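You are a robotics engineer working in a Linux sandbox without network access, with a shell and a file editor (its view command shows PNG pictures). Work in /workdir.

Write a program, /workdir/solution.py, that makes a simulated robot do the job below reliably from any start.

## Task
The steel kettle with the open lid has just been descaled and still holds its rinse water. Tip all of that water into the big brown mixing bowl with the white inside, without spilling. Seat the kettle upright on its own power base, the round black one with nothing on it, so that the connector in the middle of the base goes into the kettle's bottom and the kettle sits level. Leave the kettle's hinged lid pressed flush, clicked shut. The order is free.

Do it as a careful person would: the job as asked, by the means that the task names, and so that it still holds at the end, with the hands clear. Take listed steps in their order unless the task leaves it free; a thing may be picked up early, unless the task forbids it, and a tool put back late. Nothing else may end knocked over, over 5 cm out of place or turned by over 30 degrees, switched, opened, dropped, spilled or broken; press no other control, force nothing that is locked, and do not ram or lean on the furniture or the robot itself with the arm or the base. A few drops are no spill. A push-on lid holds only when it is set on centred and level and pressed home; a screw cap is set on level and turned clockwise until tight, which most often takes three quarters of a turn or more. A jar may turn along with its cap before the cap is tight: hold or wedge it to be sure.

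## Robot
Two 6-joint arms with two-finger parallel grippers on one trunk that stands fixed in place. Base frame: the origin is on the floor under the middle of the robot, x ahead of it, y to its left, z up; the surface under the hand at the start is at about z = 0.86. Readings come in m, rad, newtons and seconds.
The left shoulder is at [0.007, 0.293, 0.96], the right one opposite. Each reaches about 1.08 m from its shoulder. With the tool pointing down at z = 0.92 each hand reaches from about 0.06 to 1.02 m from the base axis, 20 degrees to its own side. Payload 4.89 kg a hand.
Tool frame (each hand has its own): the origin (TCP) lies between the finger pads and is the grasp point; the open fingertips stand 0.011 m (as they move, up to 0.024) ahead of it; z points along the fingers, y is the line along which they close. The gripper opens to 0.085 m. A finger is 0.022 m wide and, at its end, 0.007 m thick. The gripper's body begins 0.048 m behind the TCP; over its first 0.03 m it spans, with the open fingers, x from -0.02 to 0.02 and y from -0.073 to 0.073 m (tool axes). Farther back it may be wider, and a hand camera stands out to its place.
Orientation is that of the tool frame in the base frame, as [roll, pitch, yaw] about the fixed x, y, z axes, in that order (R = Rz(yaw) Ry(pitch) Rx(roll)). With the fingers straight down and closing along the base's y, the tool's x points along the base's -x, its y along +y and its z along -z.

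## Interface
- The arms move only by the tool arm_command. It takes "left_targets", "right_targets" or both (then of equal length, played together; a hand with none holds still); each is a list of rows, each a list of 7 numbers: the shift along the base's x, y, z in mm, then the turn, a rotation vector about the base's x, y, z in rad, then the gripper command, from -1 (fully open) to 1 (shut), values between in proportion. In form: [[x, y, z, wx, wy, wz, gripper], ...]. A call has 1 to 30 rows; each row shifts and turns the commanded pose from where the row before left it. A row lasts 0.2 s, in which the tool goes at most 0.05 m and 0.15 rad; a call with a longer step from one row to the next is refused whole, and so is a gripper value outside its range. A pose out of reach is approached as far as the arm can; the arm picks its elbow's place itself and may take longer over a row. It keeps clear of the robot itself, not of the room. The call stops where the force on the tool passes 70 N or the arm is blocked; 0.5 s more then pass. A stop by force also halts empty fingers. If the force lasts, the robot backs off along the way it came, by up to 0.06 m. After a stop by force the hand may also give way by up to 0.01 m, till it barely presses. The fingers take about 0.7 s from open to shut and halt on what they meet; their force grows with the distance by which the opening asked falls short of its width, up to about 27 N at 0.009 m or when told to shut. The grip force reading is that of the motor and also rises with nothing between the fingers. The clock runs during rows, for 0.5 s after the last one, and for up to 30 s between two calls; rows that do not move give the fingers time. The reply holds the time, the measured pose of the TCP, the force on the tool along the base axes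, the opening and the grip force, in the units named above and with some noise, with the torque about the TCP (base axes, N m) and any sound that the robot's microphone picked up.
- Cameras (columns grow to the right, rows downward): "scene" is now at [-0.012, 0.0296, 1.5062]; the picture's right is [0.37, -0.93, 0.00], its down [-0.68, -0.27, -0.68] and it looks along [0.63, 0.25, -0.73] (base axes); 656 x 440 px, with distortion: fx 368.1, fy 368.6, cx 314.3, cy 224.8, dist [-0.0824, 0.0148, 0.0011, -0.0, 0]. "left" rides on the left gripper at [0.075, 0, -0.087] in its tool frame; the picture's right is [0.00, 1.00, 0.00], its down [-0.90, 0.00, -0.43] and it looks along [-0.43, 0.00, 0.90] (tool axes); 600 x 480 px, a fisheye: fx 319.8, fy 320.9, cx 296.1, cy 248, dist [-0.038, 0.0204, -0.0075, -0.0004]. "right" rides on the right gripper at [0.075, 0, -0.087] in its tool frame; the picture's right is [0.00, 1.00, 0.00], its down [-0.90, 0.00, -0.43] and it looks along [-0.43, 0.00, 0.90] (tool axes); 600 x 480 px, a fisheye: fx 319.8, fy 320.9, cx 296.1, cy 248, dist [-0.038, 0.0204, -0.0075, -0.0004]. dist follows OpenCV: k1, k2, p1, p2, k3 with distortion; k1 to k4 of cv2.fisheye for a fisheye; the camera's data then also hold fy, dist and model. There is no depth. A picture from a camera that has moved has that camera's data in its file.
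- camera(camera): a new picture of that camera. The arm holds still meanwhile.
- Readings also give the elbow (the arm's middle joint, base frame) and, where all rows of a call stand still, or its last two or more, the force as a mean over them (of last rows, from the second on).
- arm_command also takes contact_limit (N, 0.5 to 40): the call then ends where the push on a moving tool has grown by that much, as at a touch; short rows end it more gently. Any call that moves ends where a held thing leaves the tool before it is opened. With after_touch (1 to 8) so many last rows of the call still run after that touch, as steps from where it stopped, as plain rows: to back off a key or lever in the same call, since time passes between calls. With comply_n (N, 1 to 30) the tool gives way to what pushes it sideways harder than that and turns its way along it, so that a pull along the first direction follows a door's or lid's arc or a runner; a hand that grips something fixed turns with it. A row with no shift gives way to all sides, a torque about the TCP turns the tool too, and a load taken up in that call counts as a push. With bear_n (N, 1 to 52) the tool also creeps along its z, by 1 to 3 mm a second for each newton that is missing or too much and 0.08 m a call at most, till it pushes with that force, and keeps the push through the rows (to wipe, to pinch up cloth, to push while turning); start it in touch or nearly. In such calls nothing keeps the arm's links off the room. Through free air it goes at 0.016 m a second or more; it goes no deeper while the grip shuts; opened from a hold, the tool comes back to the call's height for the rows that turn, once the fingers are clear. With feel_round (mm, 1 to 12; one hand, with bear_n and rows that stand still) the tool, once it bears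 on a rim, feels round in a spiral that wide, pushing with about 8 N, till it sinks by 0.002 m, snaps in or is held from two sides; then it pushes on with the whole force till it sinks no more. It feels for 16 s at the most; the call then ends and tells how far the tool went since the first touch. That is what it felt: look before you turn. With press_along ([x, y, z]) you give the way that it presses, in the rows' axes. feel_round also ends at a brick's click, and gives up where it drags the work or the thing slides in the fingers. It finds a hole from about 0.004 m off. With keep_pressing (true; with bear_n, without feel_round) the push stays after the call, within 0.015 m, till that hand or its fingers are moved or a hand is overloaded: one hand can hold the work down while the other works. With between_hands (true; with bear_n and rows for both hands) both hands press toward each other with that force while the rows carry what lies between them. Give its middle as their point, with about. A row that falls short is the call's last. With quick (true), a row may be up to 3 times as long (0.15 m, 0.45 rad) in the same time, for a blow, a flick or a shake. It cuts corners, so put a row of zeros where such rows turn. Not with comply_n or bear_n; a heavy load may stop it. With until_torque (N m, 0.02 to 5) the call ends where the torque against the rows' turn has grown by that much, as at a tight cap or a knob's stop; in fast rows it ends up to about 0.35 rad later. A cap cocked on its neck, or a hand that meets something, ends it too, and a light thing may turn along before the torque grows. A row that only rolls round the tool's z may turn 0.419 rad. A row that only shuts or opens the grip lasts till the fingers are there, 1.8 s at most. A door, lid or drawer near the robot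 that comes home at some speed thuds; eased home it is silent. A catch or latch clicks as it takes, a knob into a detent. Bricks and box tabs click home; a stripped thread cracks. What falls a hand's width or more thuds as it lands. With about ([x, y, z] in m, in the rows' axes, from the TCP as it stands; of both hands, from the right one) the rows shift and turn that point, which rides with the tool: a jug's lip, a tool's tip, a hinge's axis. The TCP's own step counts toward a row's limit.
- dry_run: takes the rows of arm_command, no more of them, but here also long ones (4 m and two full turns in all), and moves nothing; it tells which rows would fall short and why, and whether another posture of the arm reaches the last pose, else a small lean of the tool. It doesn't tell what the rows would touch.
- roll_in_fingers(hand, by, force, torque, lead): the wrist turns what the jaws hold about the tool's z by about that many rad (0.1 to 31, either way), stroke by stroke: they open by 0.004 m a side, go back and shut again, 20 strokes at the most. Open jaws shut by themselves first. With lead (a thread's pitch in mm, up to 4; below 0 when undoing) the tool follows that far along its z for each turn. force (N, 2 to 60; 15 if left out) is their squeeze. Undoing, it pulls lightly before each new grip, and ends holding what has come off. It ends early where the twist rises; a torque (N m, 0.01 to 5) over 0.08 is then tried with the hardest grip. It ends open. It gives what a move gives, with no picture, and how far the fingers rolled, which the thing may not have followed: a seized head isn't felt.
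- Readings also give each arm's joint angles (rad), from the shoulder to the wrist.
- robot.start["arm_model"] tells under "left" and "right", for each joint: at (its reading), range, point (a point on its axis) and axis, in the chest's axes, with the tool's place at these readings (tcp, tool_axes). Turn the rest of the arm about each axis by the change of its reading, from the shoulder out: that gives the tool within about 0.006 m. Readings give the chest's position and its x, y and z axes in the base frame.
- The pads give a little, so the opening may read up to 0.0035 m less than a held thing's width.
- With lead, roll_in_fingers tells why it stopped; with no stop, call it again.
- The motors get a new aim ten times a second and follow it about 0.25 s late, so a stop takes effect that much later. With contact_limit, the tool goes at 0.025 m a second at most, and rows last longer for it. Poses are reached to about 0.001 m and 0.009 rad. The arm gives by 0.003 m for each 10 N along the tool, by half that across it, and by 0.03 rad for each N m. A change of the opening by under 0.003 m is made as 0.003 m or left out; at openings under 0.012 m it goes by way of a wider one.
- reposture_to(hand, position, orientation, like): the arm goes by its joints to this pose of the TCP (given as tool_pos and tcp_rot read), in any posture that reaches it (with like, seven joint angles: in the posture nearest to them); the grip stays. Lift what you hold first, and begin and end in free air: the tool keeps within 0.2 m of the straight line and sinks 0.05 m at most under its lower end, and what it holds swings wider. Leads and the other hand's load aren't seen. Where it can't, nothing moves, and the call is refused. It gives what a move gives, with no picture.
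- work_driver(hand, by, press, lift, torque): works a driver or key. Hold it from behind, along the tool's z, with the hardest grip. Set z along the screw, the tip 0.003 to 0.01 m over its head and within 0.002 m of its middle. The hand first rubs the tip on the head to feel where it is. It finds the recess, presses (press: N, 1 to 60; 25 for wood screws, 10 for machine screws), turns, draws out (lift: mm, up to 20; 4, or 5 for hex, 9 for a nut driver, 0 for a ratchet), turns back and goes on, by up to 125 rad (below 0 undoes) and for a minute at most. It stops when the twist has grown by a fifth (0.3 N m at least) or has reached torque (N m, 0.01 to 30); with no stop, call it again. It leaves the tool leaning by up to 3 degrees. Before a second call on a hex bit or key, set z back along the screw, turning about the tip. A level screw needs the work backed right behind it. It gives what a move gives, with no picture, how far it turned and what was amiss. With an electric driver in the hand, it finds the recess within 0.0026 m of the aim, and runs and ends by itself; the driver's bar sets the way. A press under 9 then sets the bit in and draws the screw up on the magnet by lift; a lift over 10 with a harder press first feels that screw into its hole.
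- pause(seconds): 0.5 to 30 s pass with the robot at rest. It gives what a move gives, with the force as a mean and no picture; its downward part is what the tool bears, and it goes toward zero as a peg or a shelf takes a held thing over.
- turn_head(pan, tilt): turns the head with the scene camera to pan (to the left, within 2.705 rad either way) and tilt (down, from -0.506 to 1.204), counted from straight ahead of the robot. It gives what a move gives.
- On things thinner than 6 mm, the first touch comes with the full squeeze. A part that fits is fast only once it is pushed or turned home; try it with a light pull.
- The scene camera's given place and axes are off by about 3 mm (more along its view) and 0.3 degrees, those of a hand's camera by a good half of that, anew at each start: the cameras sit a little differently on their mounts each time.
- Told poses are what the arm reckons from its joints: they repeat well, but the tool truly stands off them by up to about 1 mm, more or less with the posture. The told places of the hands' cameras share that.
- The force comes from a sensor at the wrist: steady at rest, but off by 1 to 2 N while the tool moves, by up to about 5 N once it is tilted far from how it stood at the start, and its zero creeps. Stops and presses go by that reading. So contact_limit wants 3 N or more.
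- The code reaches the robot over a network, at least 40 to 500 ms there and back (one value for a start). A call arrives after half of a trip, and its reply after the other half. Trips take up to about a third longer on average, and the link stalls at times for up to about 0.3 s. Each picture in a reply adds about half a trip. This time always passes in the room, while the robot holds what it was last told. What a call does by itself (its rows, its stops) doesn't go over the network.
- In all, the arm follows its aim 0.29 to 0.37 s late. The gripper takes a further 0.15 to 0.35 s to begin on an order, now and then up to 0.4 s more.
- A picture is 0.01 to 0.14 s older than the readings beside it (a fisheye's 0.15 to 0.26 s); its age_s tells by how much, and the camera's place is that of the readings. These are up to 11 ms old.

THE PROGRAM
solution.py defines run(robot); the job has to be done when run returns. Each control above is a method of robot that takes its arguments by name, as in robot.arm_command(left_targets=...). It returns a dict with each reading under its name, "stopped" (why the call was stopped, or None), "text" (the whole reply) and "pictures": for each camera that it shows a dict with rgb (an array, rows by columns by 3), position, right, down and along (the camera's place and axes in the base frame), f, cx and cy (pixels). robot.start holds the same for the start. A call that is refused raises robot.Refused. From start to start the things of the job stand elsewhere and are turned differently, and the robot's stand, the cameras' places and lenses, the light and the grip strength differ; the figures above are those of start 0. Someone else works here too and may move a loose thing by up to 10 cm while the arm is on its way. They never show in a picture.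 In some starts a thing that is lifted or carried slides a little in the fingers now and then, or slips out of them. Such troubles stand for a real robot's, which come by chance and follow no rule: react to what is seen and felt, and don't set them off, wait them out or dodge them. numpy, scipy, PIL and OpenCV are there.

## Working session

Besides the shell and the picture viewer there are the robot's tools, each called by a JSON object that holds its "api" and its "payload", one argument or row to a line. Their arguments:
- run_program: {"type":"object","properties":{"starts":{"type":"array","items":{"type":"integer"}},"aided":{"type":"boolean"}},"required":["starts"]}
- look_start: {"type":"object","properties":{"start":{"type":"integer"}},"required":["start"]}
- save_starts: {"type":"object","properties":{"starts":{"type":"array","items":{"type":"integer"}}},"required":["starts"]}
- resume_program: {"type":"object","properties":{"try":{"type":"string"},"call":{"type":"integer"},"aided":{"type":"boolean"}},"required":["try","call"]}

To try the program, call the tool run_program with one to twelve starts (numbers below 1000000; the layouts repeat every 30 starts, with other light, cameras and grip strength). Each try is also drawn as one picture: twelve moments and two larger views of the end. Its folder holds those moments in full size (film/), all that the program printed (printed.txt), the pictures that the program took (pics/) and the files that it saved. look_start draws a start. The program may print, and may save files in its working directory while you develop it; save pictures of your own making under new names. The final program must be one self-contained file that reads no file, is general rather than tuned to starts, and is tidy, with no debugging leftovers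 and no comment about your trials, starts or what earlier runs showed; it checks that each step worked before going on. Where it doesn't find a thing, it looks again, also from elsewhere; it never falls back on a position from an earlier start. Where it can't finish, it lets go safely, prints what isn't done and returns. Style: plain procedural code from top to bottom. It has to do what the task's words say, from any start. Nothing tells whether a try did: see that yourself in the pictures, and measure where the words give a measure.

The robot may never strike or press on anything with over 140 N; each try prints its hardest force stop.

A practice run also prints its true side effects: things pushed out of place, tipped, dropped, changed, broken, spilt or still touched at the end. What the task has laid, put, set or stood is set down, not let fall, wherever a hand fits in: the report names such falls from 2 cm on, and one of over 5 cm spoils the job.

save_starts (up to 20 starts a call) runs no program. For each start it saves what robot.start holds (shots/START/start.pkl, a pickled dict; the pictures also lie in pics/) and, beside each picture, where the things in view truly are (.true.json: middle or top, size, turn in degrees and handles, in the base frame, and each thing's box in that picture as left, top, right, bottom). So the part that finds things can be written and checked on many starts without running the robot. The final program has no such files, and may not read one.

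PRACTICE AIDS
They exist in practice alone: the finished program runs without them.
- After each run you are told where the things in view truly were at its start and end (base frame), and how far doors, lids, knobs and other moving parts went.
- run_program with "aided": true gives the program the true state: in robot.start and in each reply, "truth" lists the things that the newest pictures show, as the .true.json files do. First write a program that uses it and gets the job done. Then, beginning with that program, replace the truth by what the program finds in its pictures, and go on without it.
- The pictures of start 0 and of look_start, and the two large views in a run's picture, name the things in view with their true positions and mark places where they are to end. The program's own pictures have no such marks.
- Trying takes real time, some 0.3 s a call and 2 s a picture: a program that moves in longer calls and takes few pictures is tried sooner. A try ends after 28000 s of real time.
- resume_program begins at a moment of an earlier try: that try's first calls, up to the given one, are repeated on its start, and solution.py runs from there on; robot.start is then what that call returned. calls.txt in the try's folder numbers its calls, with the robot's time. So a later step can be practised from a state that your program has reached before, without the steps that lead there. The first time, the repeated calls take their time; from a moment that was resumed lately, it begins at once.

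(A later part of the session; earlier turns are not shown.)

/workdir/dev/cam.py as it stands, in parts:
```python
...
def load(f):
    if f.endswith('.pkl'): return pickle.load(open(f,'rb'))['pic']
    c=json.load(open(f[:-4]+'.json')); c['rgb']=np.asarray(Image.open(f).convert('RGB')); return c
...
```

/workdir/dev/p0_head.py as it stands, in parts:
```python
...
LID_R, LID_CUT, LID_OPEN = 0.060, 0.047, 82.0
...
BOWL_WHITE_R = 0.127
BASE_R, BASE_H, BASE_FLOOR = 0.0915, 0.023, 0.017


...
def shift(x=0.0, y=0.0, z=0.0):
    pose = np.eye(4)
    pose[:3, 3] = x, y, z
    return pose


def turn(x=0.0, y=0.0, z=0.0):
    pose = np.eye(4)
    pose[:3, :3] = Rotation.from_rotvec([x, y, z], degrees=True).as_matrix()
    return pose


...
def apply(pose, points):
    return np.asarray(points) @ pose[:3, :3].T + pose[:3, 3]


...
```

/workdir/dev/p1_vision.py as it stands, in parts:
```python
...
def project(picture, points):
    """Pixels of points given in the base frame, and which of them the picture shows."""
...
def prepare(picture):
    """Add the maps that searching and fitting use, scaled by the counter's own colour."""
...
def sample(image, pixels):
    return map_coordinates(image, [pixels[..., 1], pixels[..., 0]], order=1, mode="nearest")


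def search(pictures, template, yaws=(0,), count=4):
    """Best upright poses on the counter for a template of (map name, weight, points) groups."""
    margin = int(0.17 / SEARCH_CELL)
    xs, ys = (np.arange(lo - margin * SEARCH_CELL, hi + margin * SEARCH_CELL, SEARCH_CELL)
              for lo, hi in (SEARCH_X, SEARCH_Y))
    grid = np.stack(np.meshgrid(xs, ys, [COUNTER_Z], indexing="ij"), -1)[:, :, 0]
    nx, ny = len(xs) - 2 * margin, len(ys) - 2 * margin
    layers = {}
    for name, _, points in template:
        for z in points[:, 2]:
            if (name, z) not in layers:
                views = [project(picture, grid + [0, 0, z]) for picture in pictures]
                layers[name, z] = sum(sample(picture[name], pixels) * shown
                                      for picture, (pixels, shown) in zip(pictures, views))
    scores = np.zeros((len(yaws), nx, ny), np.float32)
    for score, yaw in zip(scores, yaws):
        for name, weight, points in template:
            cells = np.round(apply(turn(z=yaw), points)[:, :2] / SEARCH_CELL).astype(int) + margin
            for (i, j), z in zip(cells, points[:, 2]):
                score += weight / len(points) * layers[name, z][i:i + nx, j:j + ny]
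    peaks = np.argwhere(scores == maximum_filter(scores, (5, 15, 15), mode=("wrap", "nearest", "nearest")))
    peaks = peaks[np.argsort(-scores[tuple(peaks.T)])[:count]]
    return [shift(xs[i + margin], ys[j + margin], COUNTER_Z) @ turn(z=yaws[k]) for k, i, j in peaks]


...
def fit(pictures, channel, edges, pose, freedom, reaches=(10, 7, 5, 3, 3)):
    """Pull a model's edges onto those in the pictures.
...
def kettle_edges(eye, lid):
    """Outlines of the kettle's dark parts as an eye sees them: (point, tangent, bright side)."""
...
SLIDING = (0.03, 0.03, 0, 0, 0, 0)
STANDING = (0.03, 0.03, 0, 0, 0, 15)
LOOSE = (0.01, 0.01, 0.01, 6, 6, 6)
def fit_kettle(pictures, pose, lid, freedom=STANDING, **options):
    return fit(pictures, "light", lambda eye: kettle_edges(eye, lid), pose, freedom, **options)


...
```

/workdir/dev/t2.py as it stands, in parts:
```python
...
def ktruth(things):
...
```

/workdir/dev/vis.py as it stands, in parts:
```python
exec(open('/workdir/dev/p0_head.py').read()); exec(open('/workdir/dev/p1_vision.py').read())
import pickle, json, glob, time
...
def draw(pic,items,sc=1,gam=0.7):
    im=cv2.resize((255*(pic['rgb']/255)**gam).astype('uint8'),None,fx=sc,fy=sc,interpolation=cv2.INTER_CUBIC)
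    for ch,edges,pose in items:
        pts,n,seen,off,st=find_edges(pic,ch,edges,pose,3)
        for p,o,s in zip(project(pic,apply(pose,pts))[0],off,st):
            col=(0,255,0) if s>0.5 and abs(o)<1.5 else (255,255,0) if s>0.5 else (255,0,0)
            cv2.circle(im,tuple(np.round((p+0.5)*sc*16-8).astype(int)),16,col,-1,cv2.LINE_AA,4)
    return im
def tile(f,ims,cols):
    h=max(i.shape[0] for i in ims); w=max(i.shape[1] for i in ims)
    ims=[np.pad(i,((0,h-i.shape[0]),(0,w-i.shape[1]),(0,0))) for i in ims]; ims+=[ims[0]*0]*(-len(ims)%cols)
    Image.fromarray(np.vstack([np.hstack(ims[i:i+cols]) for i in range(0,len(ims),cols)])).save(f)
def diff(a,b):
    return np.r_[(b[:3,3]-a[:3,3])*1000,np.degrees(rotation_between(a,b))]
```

View /tmp/a.png

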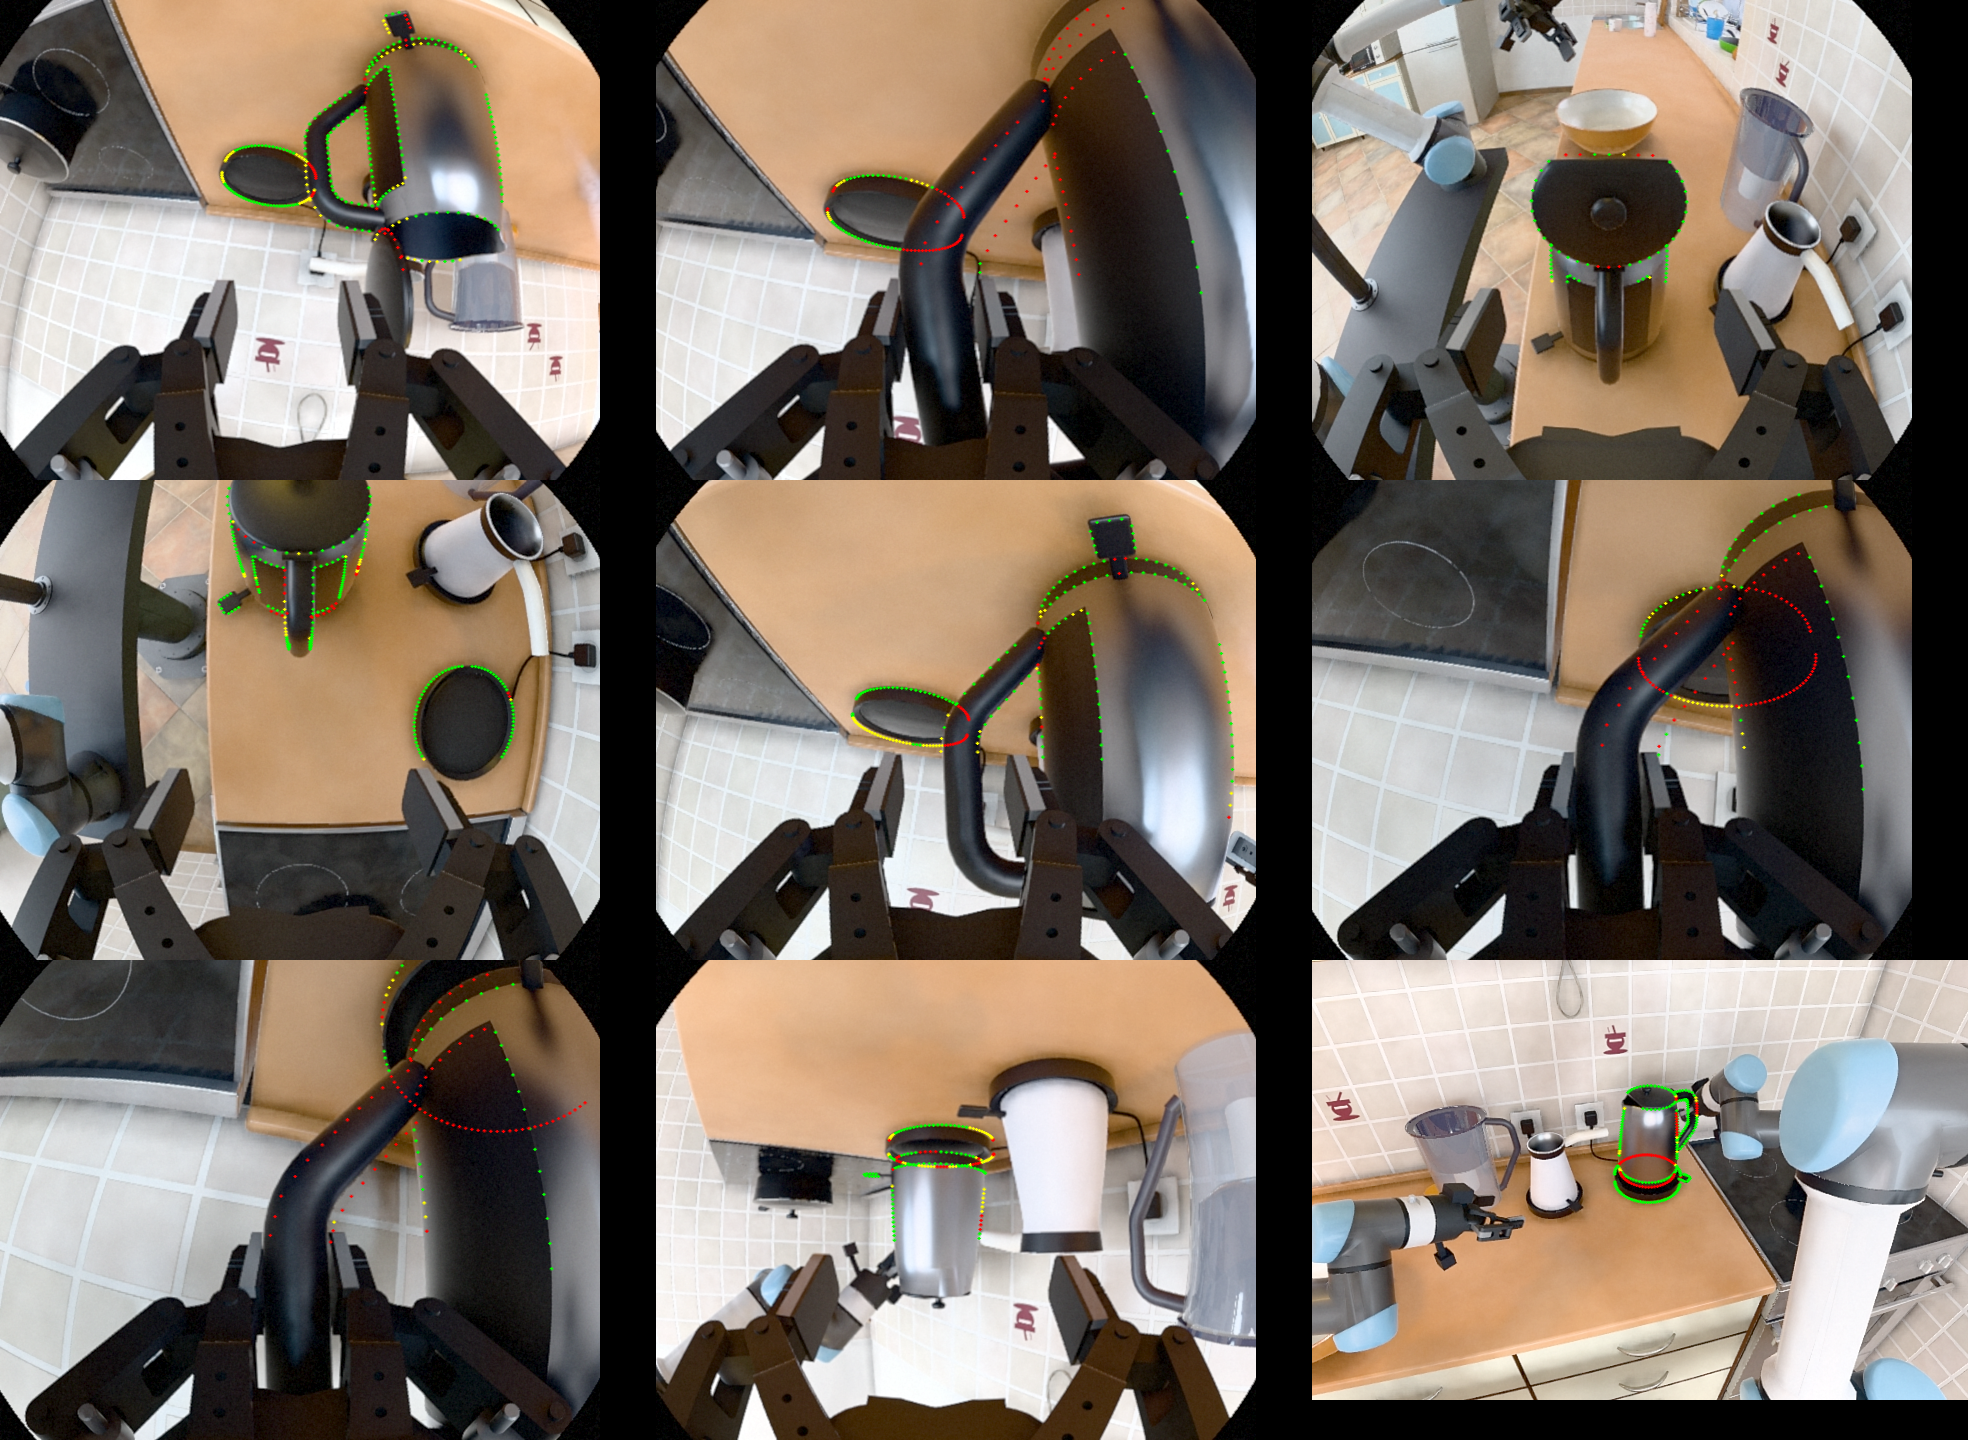

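```bash
cd /workdir/dev && cat > t3.py <<'EOF'
from vis import *
def toolpose(r,h):
    P=shift(*r[h+'_tool_pos']); P[:3,:3]=Rotation.from_euler('xyz',r[h+'_tcp_rot']).as_matrix(); return P
ims=[]
for s,h in ((0,'left'),(0,'right'),(3,'right')):
    d=pickle.load(open(f'/workdir/shots/{s}/start.pkl','rb')); pic=d['pictures'][h]; P=toolpose(d,h)
    print(s,h,apply(np.linalg.inv(P),pic['position'])*1000,pic['cx'],pic['cy'],pic['f'])
    sc=3
    im=cv2.resize((255*(pic['rgb']/255)**0.6).astype('uint8'),None,fx=sc,fy=sc,interpolation=cv2.INTER_CUBIC)
    for sg in (1,-1):
        for x in (-0.011,0.011):
            for y in (0.0425,0.0495):
                for z in (0.011,-0.0265):
                    p=project(pic,apply(P,np.array([[x,sg*y,z]])))[0][0]
                    cv2.circle(im,tuple(np.round((p+0.5)*sc*16-8).astype(int)),40,(255,0,0),-1,cv2.LINE_AA,4)
    ims.append(im[260*sc:])
tile('/tmp/a.png',ims,1)
EOF
python3 t3.py
```

```text
0 left [ 76.2  -0.4 -87.5] 296.1 248.0 319.8
0 right [ 75.3  -0.5 -87.2] 296.1 248.0 319.8
3 right [ 75.2  -0.4 -87. ] 296.1 248.0 319.8
```

View /tmp/a.png

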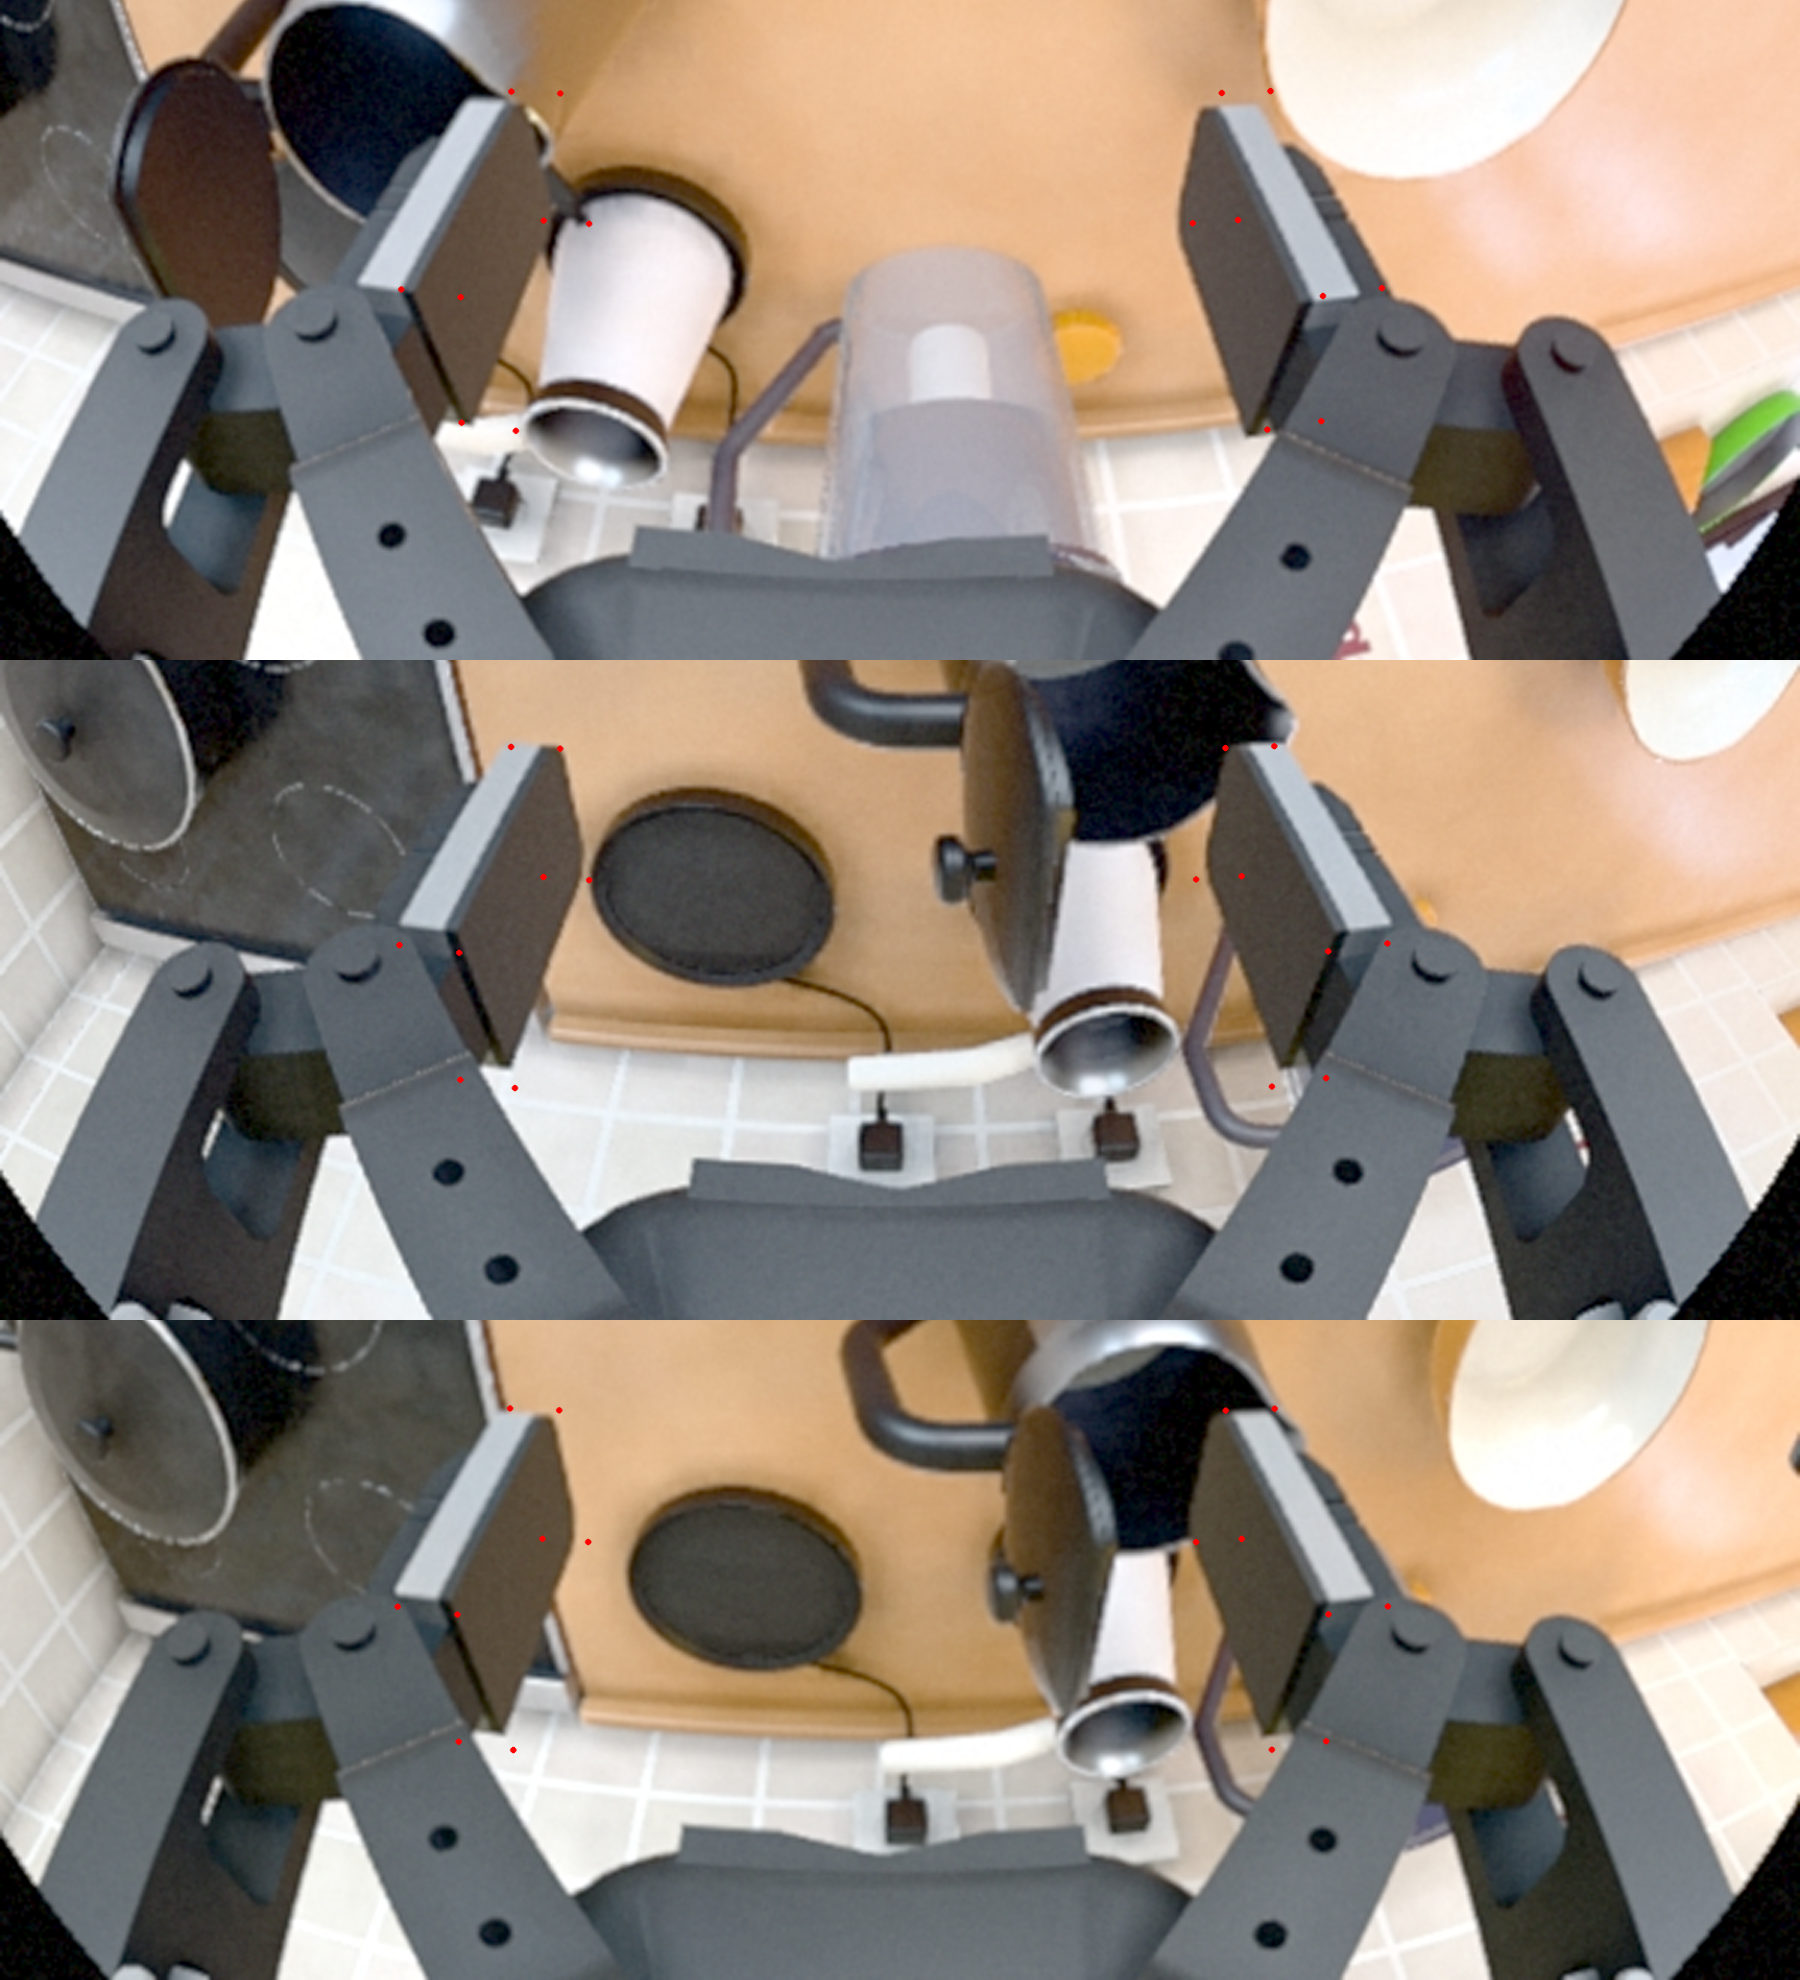

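```bash
cd /workdir/dev && cat > t4.py <<'EOF'
from vis import *
from scipy.optimize import least_squares
def toolpose(r,h):
    P=shift(*r[h+'_tool_pos']); P[:3,:3]=Rotation.from_euler('xyz',r[h+'_tcp_rot']).as_matrix(); return P
M=np.array([[0.0195,0.0385,-0.045],[0.0195,0.0315,-0.056]])
seeds=[(149,430),(432,430),(166,462),(423,462)]
res=[]
for s in range(20):
  d=pickle.load(open(f'/workdir/shots/{s}/start.pkl','rb'))
  for h in ('left','right'):
    pic=prepare(d['pictures'][h]); P=toolpose(d,h)
    L=np.log(pic['light']+0.1); B=cv2.GaussianBlur(L,(0,0),5)-cv2.GaussianBlur(L,(0,0),2.5)
    B=np.minimum(B, -np.linalg.eigvalsh(np.stack([np.stack(np.gradient(g),-1) for g in np.gradient(-cv2.GaussianBlur(L,(0,0),3))],-1))[...,1]*15)
    out=[]
    for (u,v) in seeds:
        u+=int(pic['cx']-296); v+=int(pic['cy']-248)
        w=B[v-15:min(v+16,478),u-26:u+27]; j,i=np.unravel_index(w.argmax(),w.shape); out.append((u-26+i,v-15+j,round(float(w.max()),2)))
    A=np.array([pic['right'],pic['down'],pic['along']])
    print(s,h,pic['f'],pic['cx'],pic['cy'],pic['rgb'].shape,(apply(np.linalg.inv(P),pic['position'])*1000),[tuple(map(float,o)) for o in out],d[h+'_opening'])
    res.append((s,h,out))
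pickle.dump(res,open('/tmp/holes.pkl','wb'))
EOF
python3 t4.py
```

```text
0 left 319.8 296.1 248.0 (480, 600, 3) [ 76.2  -0.4 -87.5] [(130.0, 438.0, 0.68), (431.0, 445.0, 0.58), (146.0, 471.0, 0.76), (431.0, 447.0, 0.5)] 0.0851
0 right 319.8 296.1 248.0 (480, 600, 3) [ 75.3  -0.5 -87.2] [(149.0, 430.0, 0.56), (449.0, 430.0, 0.67), (167.0, 463.0, 0.59), (432.0, 462.0, 0.7)] 0.0851
1 left 319.8 296.1 248.0 (480, 600, 3) [ 75.    0.8 -87.7] [(145.0, 426.0, 0.53), (438.0, 428.0, 0.49), (161.0, 457.0, 0.61), (420.0, 459.0, 0.53)] 0.0852
1 right 319.8 296.1 248.0 (480, 600, 3) [ 75.3   0.2 -87. ] [(147.0, 416.0, 0.03), (452.0, 445.0, 0.09), (145.0, 450.0, 0.59), (403.0, 470.0, 0.46)] 0.0852
2 left 319.8 296.1 248.0 (480, 600, 3) [ 74.8  -0.8 -87.5] [(151.0, 433.0, 0.59), (439.0, 434.0, 0.51), (169.0, 464.0, 0.63), (422.0, 464.0, 0.58)] 0.0853
2 right 319.8 296.1 248.0 (480, 600, 3) [ 74.8   0.  -87. ] [(158.0, 435.0, 0.46), (436.0, 435.0, 0.56), (175.0, 465.0, 0.5), (420.0, 465.0, 0.64)] 0.0853
3 left 319.8 296.1 248.0 (480, 600, 3) [ 76.1  -0.6 -87.6] [(145.0, 421.0, 0.59), (432.0, 424.0, 0.55), (161.0, 451.0, 0.68), (414.0, 454.0, 0.6)] 0.0852
3 right 319.8 296.1 248.0 (480, 600, 3) [ 75.2  -0.4 -87. ] [(148.0, 432.0, 0.55), (441.0, 433.0, 0.63), (165.0, 464.0, 0.61), (423.0, 465.0, 0.7)] 0.0852
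4 left 319.8 296.1 248.0 (480, 600, 3) [ 75.8   0.4 -87.3] [(156.0, 433.0, 0.55), (447.0, 432.0, 0.5), (174.0, 465.0, 0.64), (430.0, 463.0, 0.58)] 0.0851
4 right 319.8 296.1 248.0 (480, 600, 3) [ 75.6   0.1 -86.9] [(155.0, 437.0, 0.47), (445.0, 435.0, 0.63), (173.0, 468.0, 0.56), (428.0, 466.0, 0.68)] 0.0851
5 left 319.8 296.1 248.0 (480, 600, 3) [ 74.2   0.4 -87.4] [(150.0, 434.0, 0.62), (441.0, 435.0, 0.51), (168.0, 466.0, 0.66), (423.0, 466.0, 0.55)] 0.0851
5 right 319.8 296.1 248.0 (480, 600, 3) [ 75.    0.3 -87.1] [(155.0, 436.0, 0.53), (453.0, 433.0, 0.61), (174.0, 469.0, 0.57), (437.0, 465.0, 0.67)] 0.0851
6 left 319.8 296.1 248.0 (480, 600, 3) [ 74.9  -0.7 -87.3] [(162.0, 425.0, 0.58), (444.0, 423.0, 0.54), (180.0, 455.0, 0.67), (428.0, 453.0, 0.56)] 0.0853
6 right 319.8 296.1 248.0 (480, 600, 3) [ 75.  -0. -87.] [(151.0, 436.0, 0.55), (438.0, 438.0, 0.64), (168.0, 467.0, 0.61), (420.0, 469.0, 0.72)] 0.0853
7 left 319.8 296.1 248.0 (480, 600, 3) [ 75.5   0.3 -87.5] [(146.0, 437.0, 0.67), (443.0, 436.0, 0.53), (164.0, 469.0, 0.74), (426.0, 469.0, 0.63)] 0.0852
7 right 319.8 296.1 248.0 (480, 600, 3) [ 75.2   0.  -86.9] [(141.0, 432.0, 0.58), (442.0, 434.0, 0.67), (158.0, 464.0, 0.62), (424.0, 467.0, 0.72)] 0.0852
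8 left 319.8 296.1 248.0 (480, 600, 3) [ 74.6   0.8 -87.6] [(139.0, 436.0, 0.55), (440.0, 438.0, 0.54), (156.0, 468.0, 0.62), (421.0, 471.0, 0.57)] 0.0852
8 right 319.8 296.1 248.0 (480, 600, 3) [ 75.    0.2 -87.1] [(145.0, 429.0, 0.48), (435.0, 432.0, 0.59), (162.0, 460.0, 0.5), (417.0, 464.0, 0.63)] 0.0852
9 left 319.8 296.1 248.0 (480, 600, 3) [ 75.9   0.1 -87.4] [(146.0, 422.0, 0.65), (431.0, 425.0, 0.52), (162.0, 452.0, 0.72), (413.0, 456.0, 0.64)] 0.0853
9 right 319.8 296.1 248.0 (480, 600, 3) [ 75.1  -0.2 -87.4] [(155.0, 431.0, 0.53), (445.0, 430.0, 0.66), (172.0, 462.0, 0.63), (428.0, 461.0, 0.73)] 0.0853
10 left 319.8 296.1 248.0 (480, 600, 3) [ 74.3   0.3 -87.4] [(145.0, 439.0, 0.59), (442.0, 440.0, 0.63), (163.0, 471.0, 0.59), (424.0, 472.0, 0.65)] 0.0851
10 right 319.8 296.1 248.0 (480, 600, 3) [ 75.    0.3 -87.3] [(154.0, 439.0, 0.54), (455.0, 436.0, 0.69), (173.0, 471.0, 0.54), (438.0, 468.0, 0.74)] 0.0851
11 left 319.8 296.1 248.0 (480, 600, 3) [ 74.8   0.4 -87.3] [(142.0, 443.0, 0.64), (441.0, 445.0, 0.51), (159.0, 475.0, 0.48), (440.0, 447.0, 0.52)] 0.0852
11 right 319.8 296.1 248.0 (480, 600, 3) [ 76.    0.6 -86.2] [(153.0, 428.0, 0.53), (450.0, 426.0, 0.57), (171.0, 460.0, 0.6), (434.0, 457.0, 0.63)] 0.0852
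12 left 319.8 296.1 248.0 (480, 600, 3) [ 74.5   0.6 -87.5] [(150.0, 437.0, 0.63), (439.0, 438.0, 0.5), (167.0, 468.0, 0.68), (421.0, 469.0, 0.58)] 0.0852
12 right 319.8 296.1 248.0 (480, 600, 3) [ 75.    0.4 -86.8] [(158.0, 429.0, 0.47), (440.0, 428.0, 0.56), (175.0, 459.0, 0.52), (423.0, 458.0, 0.62)] 0.0852
13 left 319.8 296.1 248.0 (480, 600, 3) [ 74.4  -0.9 -87.3] [(156.0, 432.0, 0.65), (438.0, 432.0, 0.47), (173.0, 462.0, 0.69), (421.0, 462.0, 0.52)] 0.0853
13 right 319.8 296.1 248.0 (480, 600, 3) [ 74.6  -0.  -86.9] [(144.0, 440.0, 0.59), (444.0, 441.0, 0.6), (161.0, 472.0, 0.61), (426.0, 473.0, 0.55)] 0.0853
14 left 319.8 296.1 248.0 (480, 600, 3) [ 75.5   0.6 -87.4] [(143.0, 431.0, 0.67), (434.0, 434.0, 0.57), (159.0, 462.0, 0.71), (416.0, 466.0, 0.57)] 0.0851
14 right 319.8 296.1 248.0 (480, 600, 3) [ 75.1  -0.3 -87. ] [(153.0, 426.0, 0.49), (430.0, 428.0, 0.55), (170.0, 455.0, 0.56), (413.0, 457.0, 0.65)] 0.0851
15 left 319.8 296.1 248.0 (480, 600, 3) [ 74.4   0.8 -87.7] [(145.0, 440.0, 0.74), (451.0, 440.0, 0.51), (163.0, 473.0, 0.69), (433.0, 473.0, 0.52)] 0.0851
15 right 319.8 296.1 248.0 (480, 600, 3) [ 75.3   0.4 -86.9] [(142.0, 429.0, 0.5), (443.0, 431.0, 0.56), (159.0, 461.0, 0.53), (425.0, 463.0, 0.6)] 0.0851
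16 left 319.8 296.1 248.0 (480, 600, 3) [ 75.8  -0.2 -87.5] [(152.0, 431.0, 0.65), (440.0, 431.0, 0.54), (169.0, 462.0, 0.71), (423.0, 462.0, 0.61)] 0.0851
16 right 319.8 296.1 248.0 (480, 600, 3) [ 75.2  -0.4 -87.7] [(163.0, 424.0, 0.57), (443.0, 422.0, 0.62), (180.0, 454.0, 0.62), (427.0, 451.0, 0.67)] 0.0851
17 left 319.8 296.1 248.0 (480, 600, 3) [ 74.3   0.  -87.5] [(142.0, 437.0, 0.6), (440.0, 439.0, 0.61), (159.0, 470.0, 0.68), (422.0, 472.0, 0.61)] 0.0852
17 right 319.8 296.1 248.0 (480, 600, 3) [ 74.8   0.3 -87. ] [(142.0, 444.0, 0.55), (458.0, 442.0, 0.38), (161.0, 477.0, 0.49), (444.0, 477.0, 0.56)] 0.0852
18 left 319.8 296.1 248.0 (480, 600, 3) [ 75.1  -0.7 -87.1] [(144.0, 438.0, 0.65), (447.0, 437.0, 0.61), (162.0, 470.0, 0.69), (430.0, 471.0, 0.58)] 0.0852
18 right 319.8 296.1 248.0 (480, 600, 3) [ 75.1  -0.4 -87.1] [(151.0, 437.0, 0.59), (450.0, 435.0, 0.69), (170.0, 470.0, 0.63), (433.0, 468.0, 0.77)] 0.0852
19 left 319.8 296.1 248.0 (480, 600, 3) [ 75.5  -0.4 -87.2] [(151.0, 435.0, 0.67), (450.0, 433.0, 0.53), (169.0, 468.0, 0.71), (433.0, 466.0, 0.61)] 0.0853
19 right 319.8 296.1 248.0 (480, 600, 3) [ 75.2  -0.1 -87.1] [(152.0, 437.0, 0.52), (442.0, 437.0, 0.66), (169.0, 468.0, 0.55), (425.0, 468.0, 0.74)] 0.0853
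```

```bash
cd /workdir/dev && cat > t5.py <<'EOF'
from vis import *
res=pickle.load(open('/tmp/holes.pkl','rb'))
d=pickle.load(open(f'/workdir/shots/0/start.pkl','rb')); pic=d['pictures']['right']
K=np.array([[pic['f'],0,pic['cx']],[0,pic['fy'],pic['cy']],[0,0,1]]); D=np.array(pic['dist'],float)
def toolpose(r,h):
    P=shift(*r[h+'_tool_pos']); P[:3,:3]=Rotation.from_euler('xyz',r[h+'_tcp_rot']).as_matrix(); return P
P=toolpose(d,'right'); A=np.array([pic['right'],pic['down'],pic['along']])@P[:3,:3]
np.set_printoptions(precision=4); print(A)
A=np.array([[0,1,0],[-0.902,0,-0.431],[-0.431,0,0.902]])
pts=[]
for s,h,o in res:
    o=np.array(o)
    if (s,h) in ((0,'left'),(1,'right'),(11,'left'),(17,'right')): continue
    n=cv2.fisheye.undistortPoints(o[None,:,:2].copy(),K,D)[0]; r=np.c_[n,np.ones(4)]@A
    c=np.array([0.075,0,-0.087]); pts.append(c+r*((0.0195-c[0])/r[:,:1]))
pts=np.array(pts); print(pts.mean(0),pts.std(0)); m=pts.mean(0)-c; print(m@A.T)
EOF
python3 t5.py
```

```text
[[-0.0003  1.     -0.0006]
 [-0.9021 -0.0005 -0.4316]
 [-0.4316  0.0005  0.9021]]
[[ 0.0195 -0.0295 -0.0568]
 [ 0.0195  0.0294 -0.0569]
 [ 0.0195 -0.0239 -0.0634]
 [ 0.0195  0.0238 -0.0634]] [[0.     0.0013 0.0013]
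 [0.     0.0013 0.0013]
 [0.     0.0012 0.0014]
 [0.     0.0012 0.0014]]
[[-0.0295  0.0371  0.0511]
 [ 0.0294  0.0371  0.0511]
 [-0.0239  0.0399  0.0452]
 [ 0.0238  0.0399  0.0452]]
```

```bash
cd /workdir/dev && python3 - <<'EOF'
s=open('p1_vision.py').read()
s=s.replace('''def search(pictures, template''','''def camera_axes(picture):
    return np.array([picture["right"], picture["down"], picture["along"]], float)


def mount_error(picture):
    """How far a hand camera sits off its told place, in its own axes, judged by the holes in the open fingers."""
    level = np.log(picture["light"] + 0.1)
    spots = cv2.GaussianBlur(level, (0, 0), 5) - cv2.GaussianBlur(level, (0, 0), 2.5)
    steps = np.linspace(-0.009, 0.009, 73)
    errors = np.stack(np.meshgrid(steps, steps, steps), -1).reshape(-1, 3)
    places = (picture["position"] + (hole - errors) @ camera_axes(picture) for hole in FINGER_HOLES)
    score = sum(sample(spots, project(picture, points)[0]) for points in places) / len(FINGER_HOLES)
    return errors[score.argmax()] * (score.max() > 0.2)


def search(pictures, template''')
open('p1_vision.py','w').write(s)
s=open('p0_head.py').read()
s=s.replace('''BASE_R, BASE_H, BASE_FLOOR = 0.0915, 0.023, 0.017
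''','''BASE_R, BASE_H, BASE_FLOOR = 0.0915, 0.023, 0.0165
FINGER_HOLES = np.array([[-0.0295, 0.0371, 0.0511], [0.0295, 0.0371, 0.0511],
                         [-0.0239, 0.0399, 0.0452], [0.0239, 0.0399, 0.0452]])
''')
open('p0_head.py','w').write(s)
EOF
cat > t6.py <<'EOF'
from t2 import *
E={}
for s in range(20):
  d=pickle.load(open(f'/workdir/shots/{s}/start.pkl','rb'))
  t=time.time()
  for h in ('left','right'): E[s,h]=mount_error(prepare(d['pictures'][h]))
  print(s,E[s,'left']*1000,E[s,'right']*1000,f'{time.time()-t:.1f}')
print(np.mean(list(E.values()),0)*1000,np.std(list(E.values()),0)*1000)
ims=[]
for f in sorted(glob.glob('/workdir/runs/00[789]_start0/snap*.pkl')):
    d=pickle.load(open(f,'rb')); pic=prepare(d['pic']); cam=f.split('_')[2]
    if cam=='scene': continue
    pic['position']=pic['position']+E[0,cam]@camera_axes(pic)
    K,lid,T=ktruth(d['r']['truth'])
    lid=LID_OPEN if lid>40 else 0.0
    g=K@shift(0.002,-0.002,0)@turn(z=1)
    a,qa=fit_kettle([pic],g,lid,STANDING); b,qb=fit_kettle([pic],g,lid,LOOSE,reaches=(16,10,7,5,3,3))
    s=''
    if 'kettle base' in T:
        A=shift(0.76,-0.275,0.86); c,qc=fit([pic],'light',base_edges,A@shift(0.004,0.004),SLIDING); s=f'base {diff(A,c)[:2]} {qc:.2f}'
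    print(f[14:].ljust(40),diff(K,a)[[0,1,5]],f'{qa:.2f}',diff(K,b),f'{qb:.2f}',s)
    if any(k in f for k in sys.argv[1:]): ims.append(draw(pic,[('light',lambda e:kettle_edges(e,lid),K),('light',base_edges,shift(0.76,-0.275,0.86))]))
if ims: tile('/tmp/a.png',ims,3)
EOF
python3 t6.py 7_start0/snap02 7_start0/snap03 9_start0/snap01 9_start0/snap02 9_start0/snap04 9_start0/snap10
```

```text
0 [ 3.5 -0.5  2.8] [-0.7  1.3  1. ] 0.5
1 [ 1.3  1.3 -0.5] [-0.5 -1.5  4.2] 0.5
2 [ 0.3 -0.7 -1. ] [-0.2 -2.2 -2.7] 0.5
3 [ 1.8  1.5 -2. ] [0.5 0.  0. ] 0.4
4 [-1.2 -0.2 -0.5] [-1.  -1.  -0.2] 0.4
5 [ 0.  -0.7 -0.2] [-2.   0.3  1.3] 0.4
6 [-1.7  0.3 -3.5] [ 0.5 -1.7 -1. ] 0.4
7 [ 0.3 -0.2  1.3] [1.  1.  1.8] 0.4
8 [1.5 0.3 2. ] [ 1.5  0.  -0.7] 0.4
9 [ 1.8  0.8 -2.7] [-0.7  0.3 -0.5] 0.4
10 [ 0.5 -0.7  1.5] [-2.   0.   1.8] 0.4
11 [ 1.3 -1.5  2.5] [-1.2  1.8  0.5] 0.4
12 [ 0.5 -1.5 -0.5] [-0.7 -0.5 -2.7] 0.4
13 [-0.2 -1.2 -2.5] [ 0.5 -0.5  2.3] 0.4
14 [1.8 0.  0. ] [ 1.  -0.7 -4. ] 0.4
15 [-0.2  0.3  3.3] [0.8 1.5 1.5] 0.4
16 [ 0.  -0.2 -1. ] [-1.5  0.5 -3.5] 0.4
17 [ 1.3 -0.5  1.5] [-1.2  1.3  6.2] 0.5
18 [0.  0.3 2.5] [-1.   0.   1.5] 0.5
19 [-1.   0.5  1.5] [-0.2 -1.2 -0.2] 0.4
[ 0.1 -0.1  0.3] [1.2 1.  2.2]
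007_start0/snap01_left_pre.pkl           [-1.4 -1.9  0.7] 0.65 [ 0.6 -0.6 -3.1  0.3 -0.8  1.5] 0.77 base [-0.4 -1.2] 0.84
007_start0/snap02_left_pre2.pkl          [-1.4 -1.9  0.7] 0.64 [ 0.6 -0.4 -3.2  0.4 -0.8  1.5] 0.76 base [-0.1 -1.2] 0.84
007_start0/snap03_left_in.pkl            [-0.7 -2.3  0.1] 0.66 [ 0.7 -2.7 -1.7 -0.5  0.4 -0.8] 0.74 base [ 0.9 -1.7] 0.64
007_start0/snap04_left_shut.pkl          [-0.3 -1.9  0.1] 0.70 [ 0.8 -2.1 -1.6 -0.4  0.3 -0.5] 0.75 base [ 1.2 -0.4] 0.65
007_start0/snap05_left_up.pkl            [-0.9 -2.2  0.4] 0.66 [-0.4 -3.1 -1.1 -0.7  0.6 -0.2] 0.77 base [-1.2  0.6] 0.61
007_start0/snap06_left_poured.pkl        [-0.9  1.7 -0.2] 0.63 [-1.1 -0.4  3.  -1.  -0.3 -0.4] 0.73 base [5.5 3.6] 0.00
008_start0/snap01_left_open.pkl          [-0.7 -0.6 -0.6] 0.62 [ 1.5 -4.4 -4.2 -0.7 -0.7  0.2] 0.74 base [-2.1 -4.6] 0.53
008_start0/snap03_right_lidpre.pkl       [0.2 1.6 0.8] 0.71 [-1.6 -4.1  0.3 -1.1  0.5 -0.6] 0.83 base [4. 4.] 0.00
008_start0/snap04_right_lidpre2.pkl      [-0.1 -1.   0.2] 0.78 [ 0.6  6.6  1.1  1.3 -0.1 -0.1] 0.87 base [4. 4.] 0.00
008_start0/snap05_right_lidin.pkl        [ 0.2 -0.4  0.1] 0.76 [ 0.6  6.4  1.5  1.3 -0.1 -0.1] 0.82 base [4. 4.] 0.00
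008_start0/snap06_left_shut.pkl          [-1.1 -0.4 -3.2] 0.70 [ 1.5 -3.6 -4.4 -0.1 -0.7 -1.7] 0.76 base [-3.8 -3. ] 0.52
008_start0/snap07_right_shut.pkl         [-0.3  1.4  0.9] 0.56 [ 1.1  2.5  0.3  0.4 -0.4  1. ] 0.61 base [4. 4.] 0.00
008_start0/snap08_right_shut2.pkl        [ 0.3 -0.9  0.3] 0.76 [ 3.  -1.6  1.6  0.  -0.9 -0.3] 0.74 base [ 0.6 -0.4] 0.96
009_start0/snap01_right_pre.pkl          [-1.1 -2.   0.4] 0.65 [-3.2 -2.4  1.3  0.   1.4 -0.1] 0.79 base [-0.1 -1. ] 0.48
009_start0/snap02_right_pre2.pkl         [ 0.6 -1.8 -0.2] 0.72 [-0.6 -2.2 -0.  -0.2  0.9 -0.2] 0.77 base [ 1.  -1.2] 0.62
009_start0/snap03_right_in.pkl           [ 1.7 -1.7 -0.6] 0.69 [ 2.4 -1.7 -1.1 -0.2  0.2 -1. ] 0.75 base [ 1.5 -2.7] 0.66
009_start0/snap04_right_shut.pkl         [ 0.7 -2.  -0.1] 0.71 [ 1.8 -1.7 -1.7 -0.2  0.3 -0.6] 0.72 base [-1.1  1.6] 0.56
009_start0/snap05_right_up.pkl           [-0.1 -1.7  0.5] 0.66 [ 1.3 -2.7 -1.5 -0.7  0.5 -0.6] 0.74 base [ 1.4 -1.1] 0.71
009_start0/snap06_right_near.pkl         [-0.3 -1.9  0.6] 0.66 [ 0.4 -2.3 -0.7 -0.4  0.2  0. ] 0.70 base [-1.4 -0.9] 0.35
009_start0/snap07_right_over.pkl         [ 0.2 -1.5  0.4] 0.62 [ 3.1  0.9 -0.4  0.9 -0.7 -0.3] 0.62 base [11.6  5.1] 0.24
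009_start0/snap08_left_over.pkl          [ -2.   -1.5 -11.9] 0.67 [ 0.7 -8.1 -4.7  1.9  1.2 -4.7] 0.77 base [-0.5 -4. ] 0.69
009_start0/snap10_right_above.pkl        [-0.3 -2.1  0.3] 0.63 [ 1.6 -0.7 -1.6  0.3 -0.3 -0.2] 0.66 base [11.5  5.1] 0.26
009_start0/snap11_right_touch.pkl        [ 1.2 -1.   0. ] 0.55 [ 2.4  0.  -0.8  0.5 -0.6  0. ] 0.62 base [10.3  6. ] 0.22
009_start0/snap12_left_touch.pkl         [ -2.9  -0.1 -10.2] 0.74 [  0.6  -9.   -4.7   1.1   1.1 -10.2] 0.87 base [-0.5 -4. ] 0.60
009_start0/snap13_right_above.pkl        [ 1.7 -1.2 -0.4] 0.58 [ 2.1  0.  -0.4  0.6 -0.4 -0.1] 0.62 base [12.1  5.2] 0.27
009_start0/snap14_right_touch.pkl        [ 1.5 -1.5 -0.3] 0.56 [ 2.5 -0.4 -1.   0.5 -0.5 -0.2] 0.63 base [11.9  5.7] 0.27
009_start0/snap15_left_touch.pkl         [ -2.8  -0.8 -10.4] 0.74 [-0.2 -7.4 -5.9  2.4  1.4 -3.5] 0.85 base [-0.5 -3.9] 0.58
009_start0/snap16_right_above.pkl        [ 1.6 -1.  -0.4] 0.56 [ 2.2  0.2 -0.4  0.6 -0.4 -0.2] 0.59 base [13.   5.2] 0.26
009_start0/snap17_right_touch.pkl        [ 1.5 -1.2 -0.4] 0.56 [ 2.1  0.1 -0.7  0.6 -0.6 -0. ] 0.63 base [9.3 6.3] 0.24
009_start0/snap18_left_touch.pkl         [ -3.2  -0.6 -10.6] 0.72 [-0.1 -8.4 -5.8  1.9  1.2 -1.4] 0.83 base [-0.5 -4. ] 0.59
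009_start0/snap19_right_above.pkl        [ 2.  -1.2 -0.7] 0.59 [ 2.8  0.1 -0.3  0.7 -0.7 -0.3] 0.60 base [11.8  5.4] 0.29
009_start0/snap20_right_touch.pkl        [ 1.9 -1.2 -0.6] 0.59 [ 2.8 -0.1 -0.5  0.6 -0.7 -0.4] 0.64 base [12.5  4.9] 0.24
009_start0/snap21_left_touch.pkl         [ -2.7  -0.5 -11.2] 0.67 [  0.8 -10.2  -4.5   0.7   1.  -11.1] 0.78 base [-0.7 -4.1] 0.58
009_start0/snap22_right_above.pkl        [-0.  -1.9  0.4] 0.67 [ 2.1 -0.9 -1.8  0.2 -0.5 -0.1] 0.69 base [12.4  6. ] 0.28
009_start0/snap23_right_touch.pkl        [-0.7 -2.2  0.8] 0.62 [ 2.3 -0.1 -0.6  0.7 -0.7  0. ] 0.65 base [11.7  6.7] 0.25
009_start0/snap24_left_touch.pkl         [ -3.2  -0.2 -11.4] 0.76 [-1.  -5.1 -3.9  1.6  0.9 -2.2] 0.80 base [-0.7 -4. ] 0.63
009_start0/snap25_right_above.pkl        [-0.5 -1.6  0.8] 0.67 [ 1.1 -0.7 -1.2  0.2 -0.3  0.4] 0.65 base [4.4 5.1] 0.13
009_start0/snap26_right_touch.pkl        [-0.5 -1.8  0.9] 0.61 [ 2.6  0.5 -0.5  0.8 -0.8  0.1] 0.63 base [2.8 5.5] 0.14
009_start0/snap27_left_touch.pkl         [ -2.4  -1.5 -11.9] 0.70 [-0.6 -4.3 -3.6  1.9  0.6 -5.6] 0.78 base [-0.8 -4. ] 0.62
```

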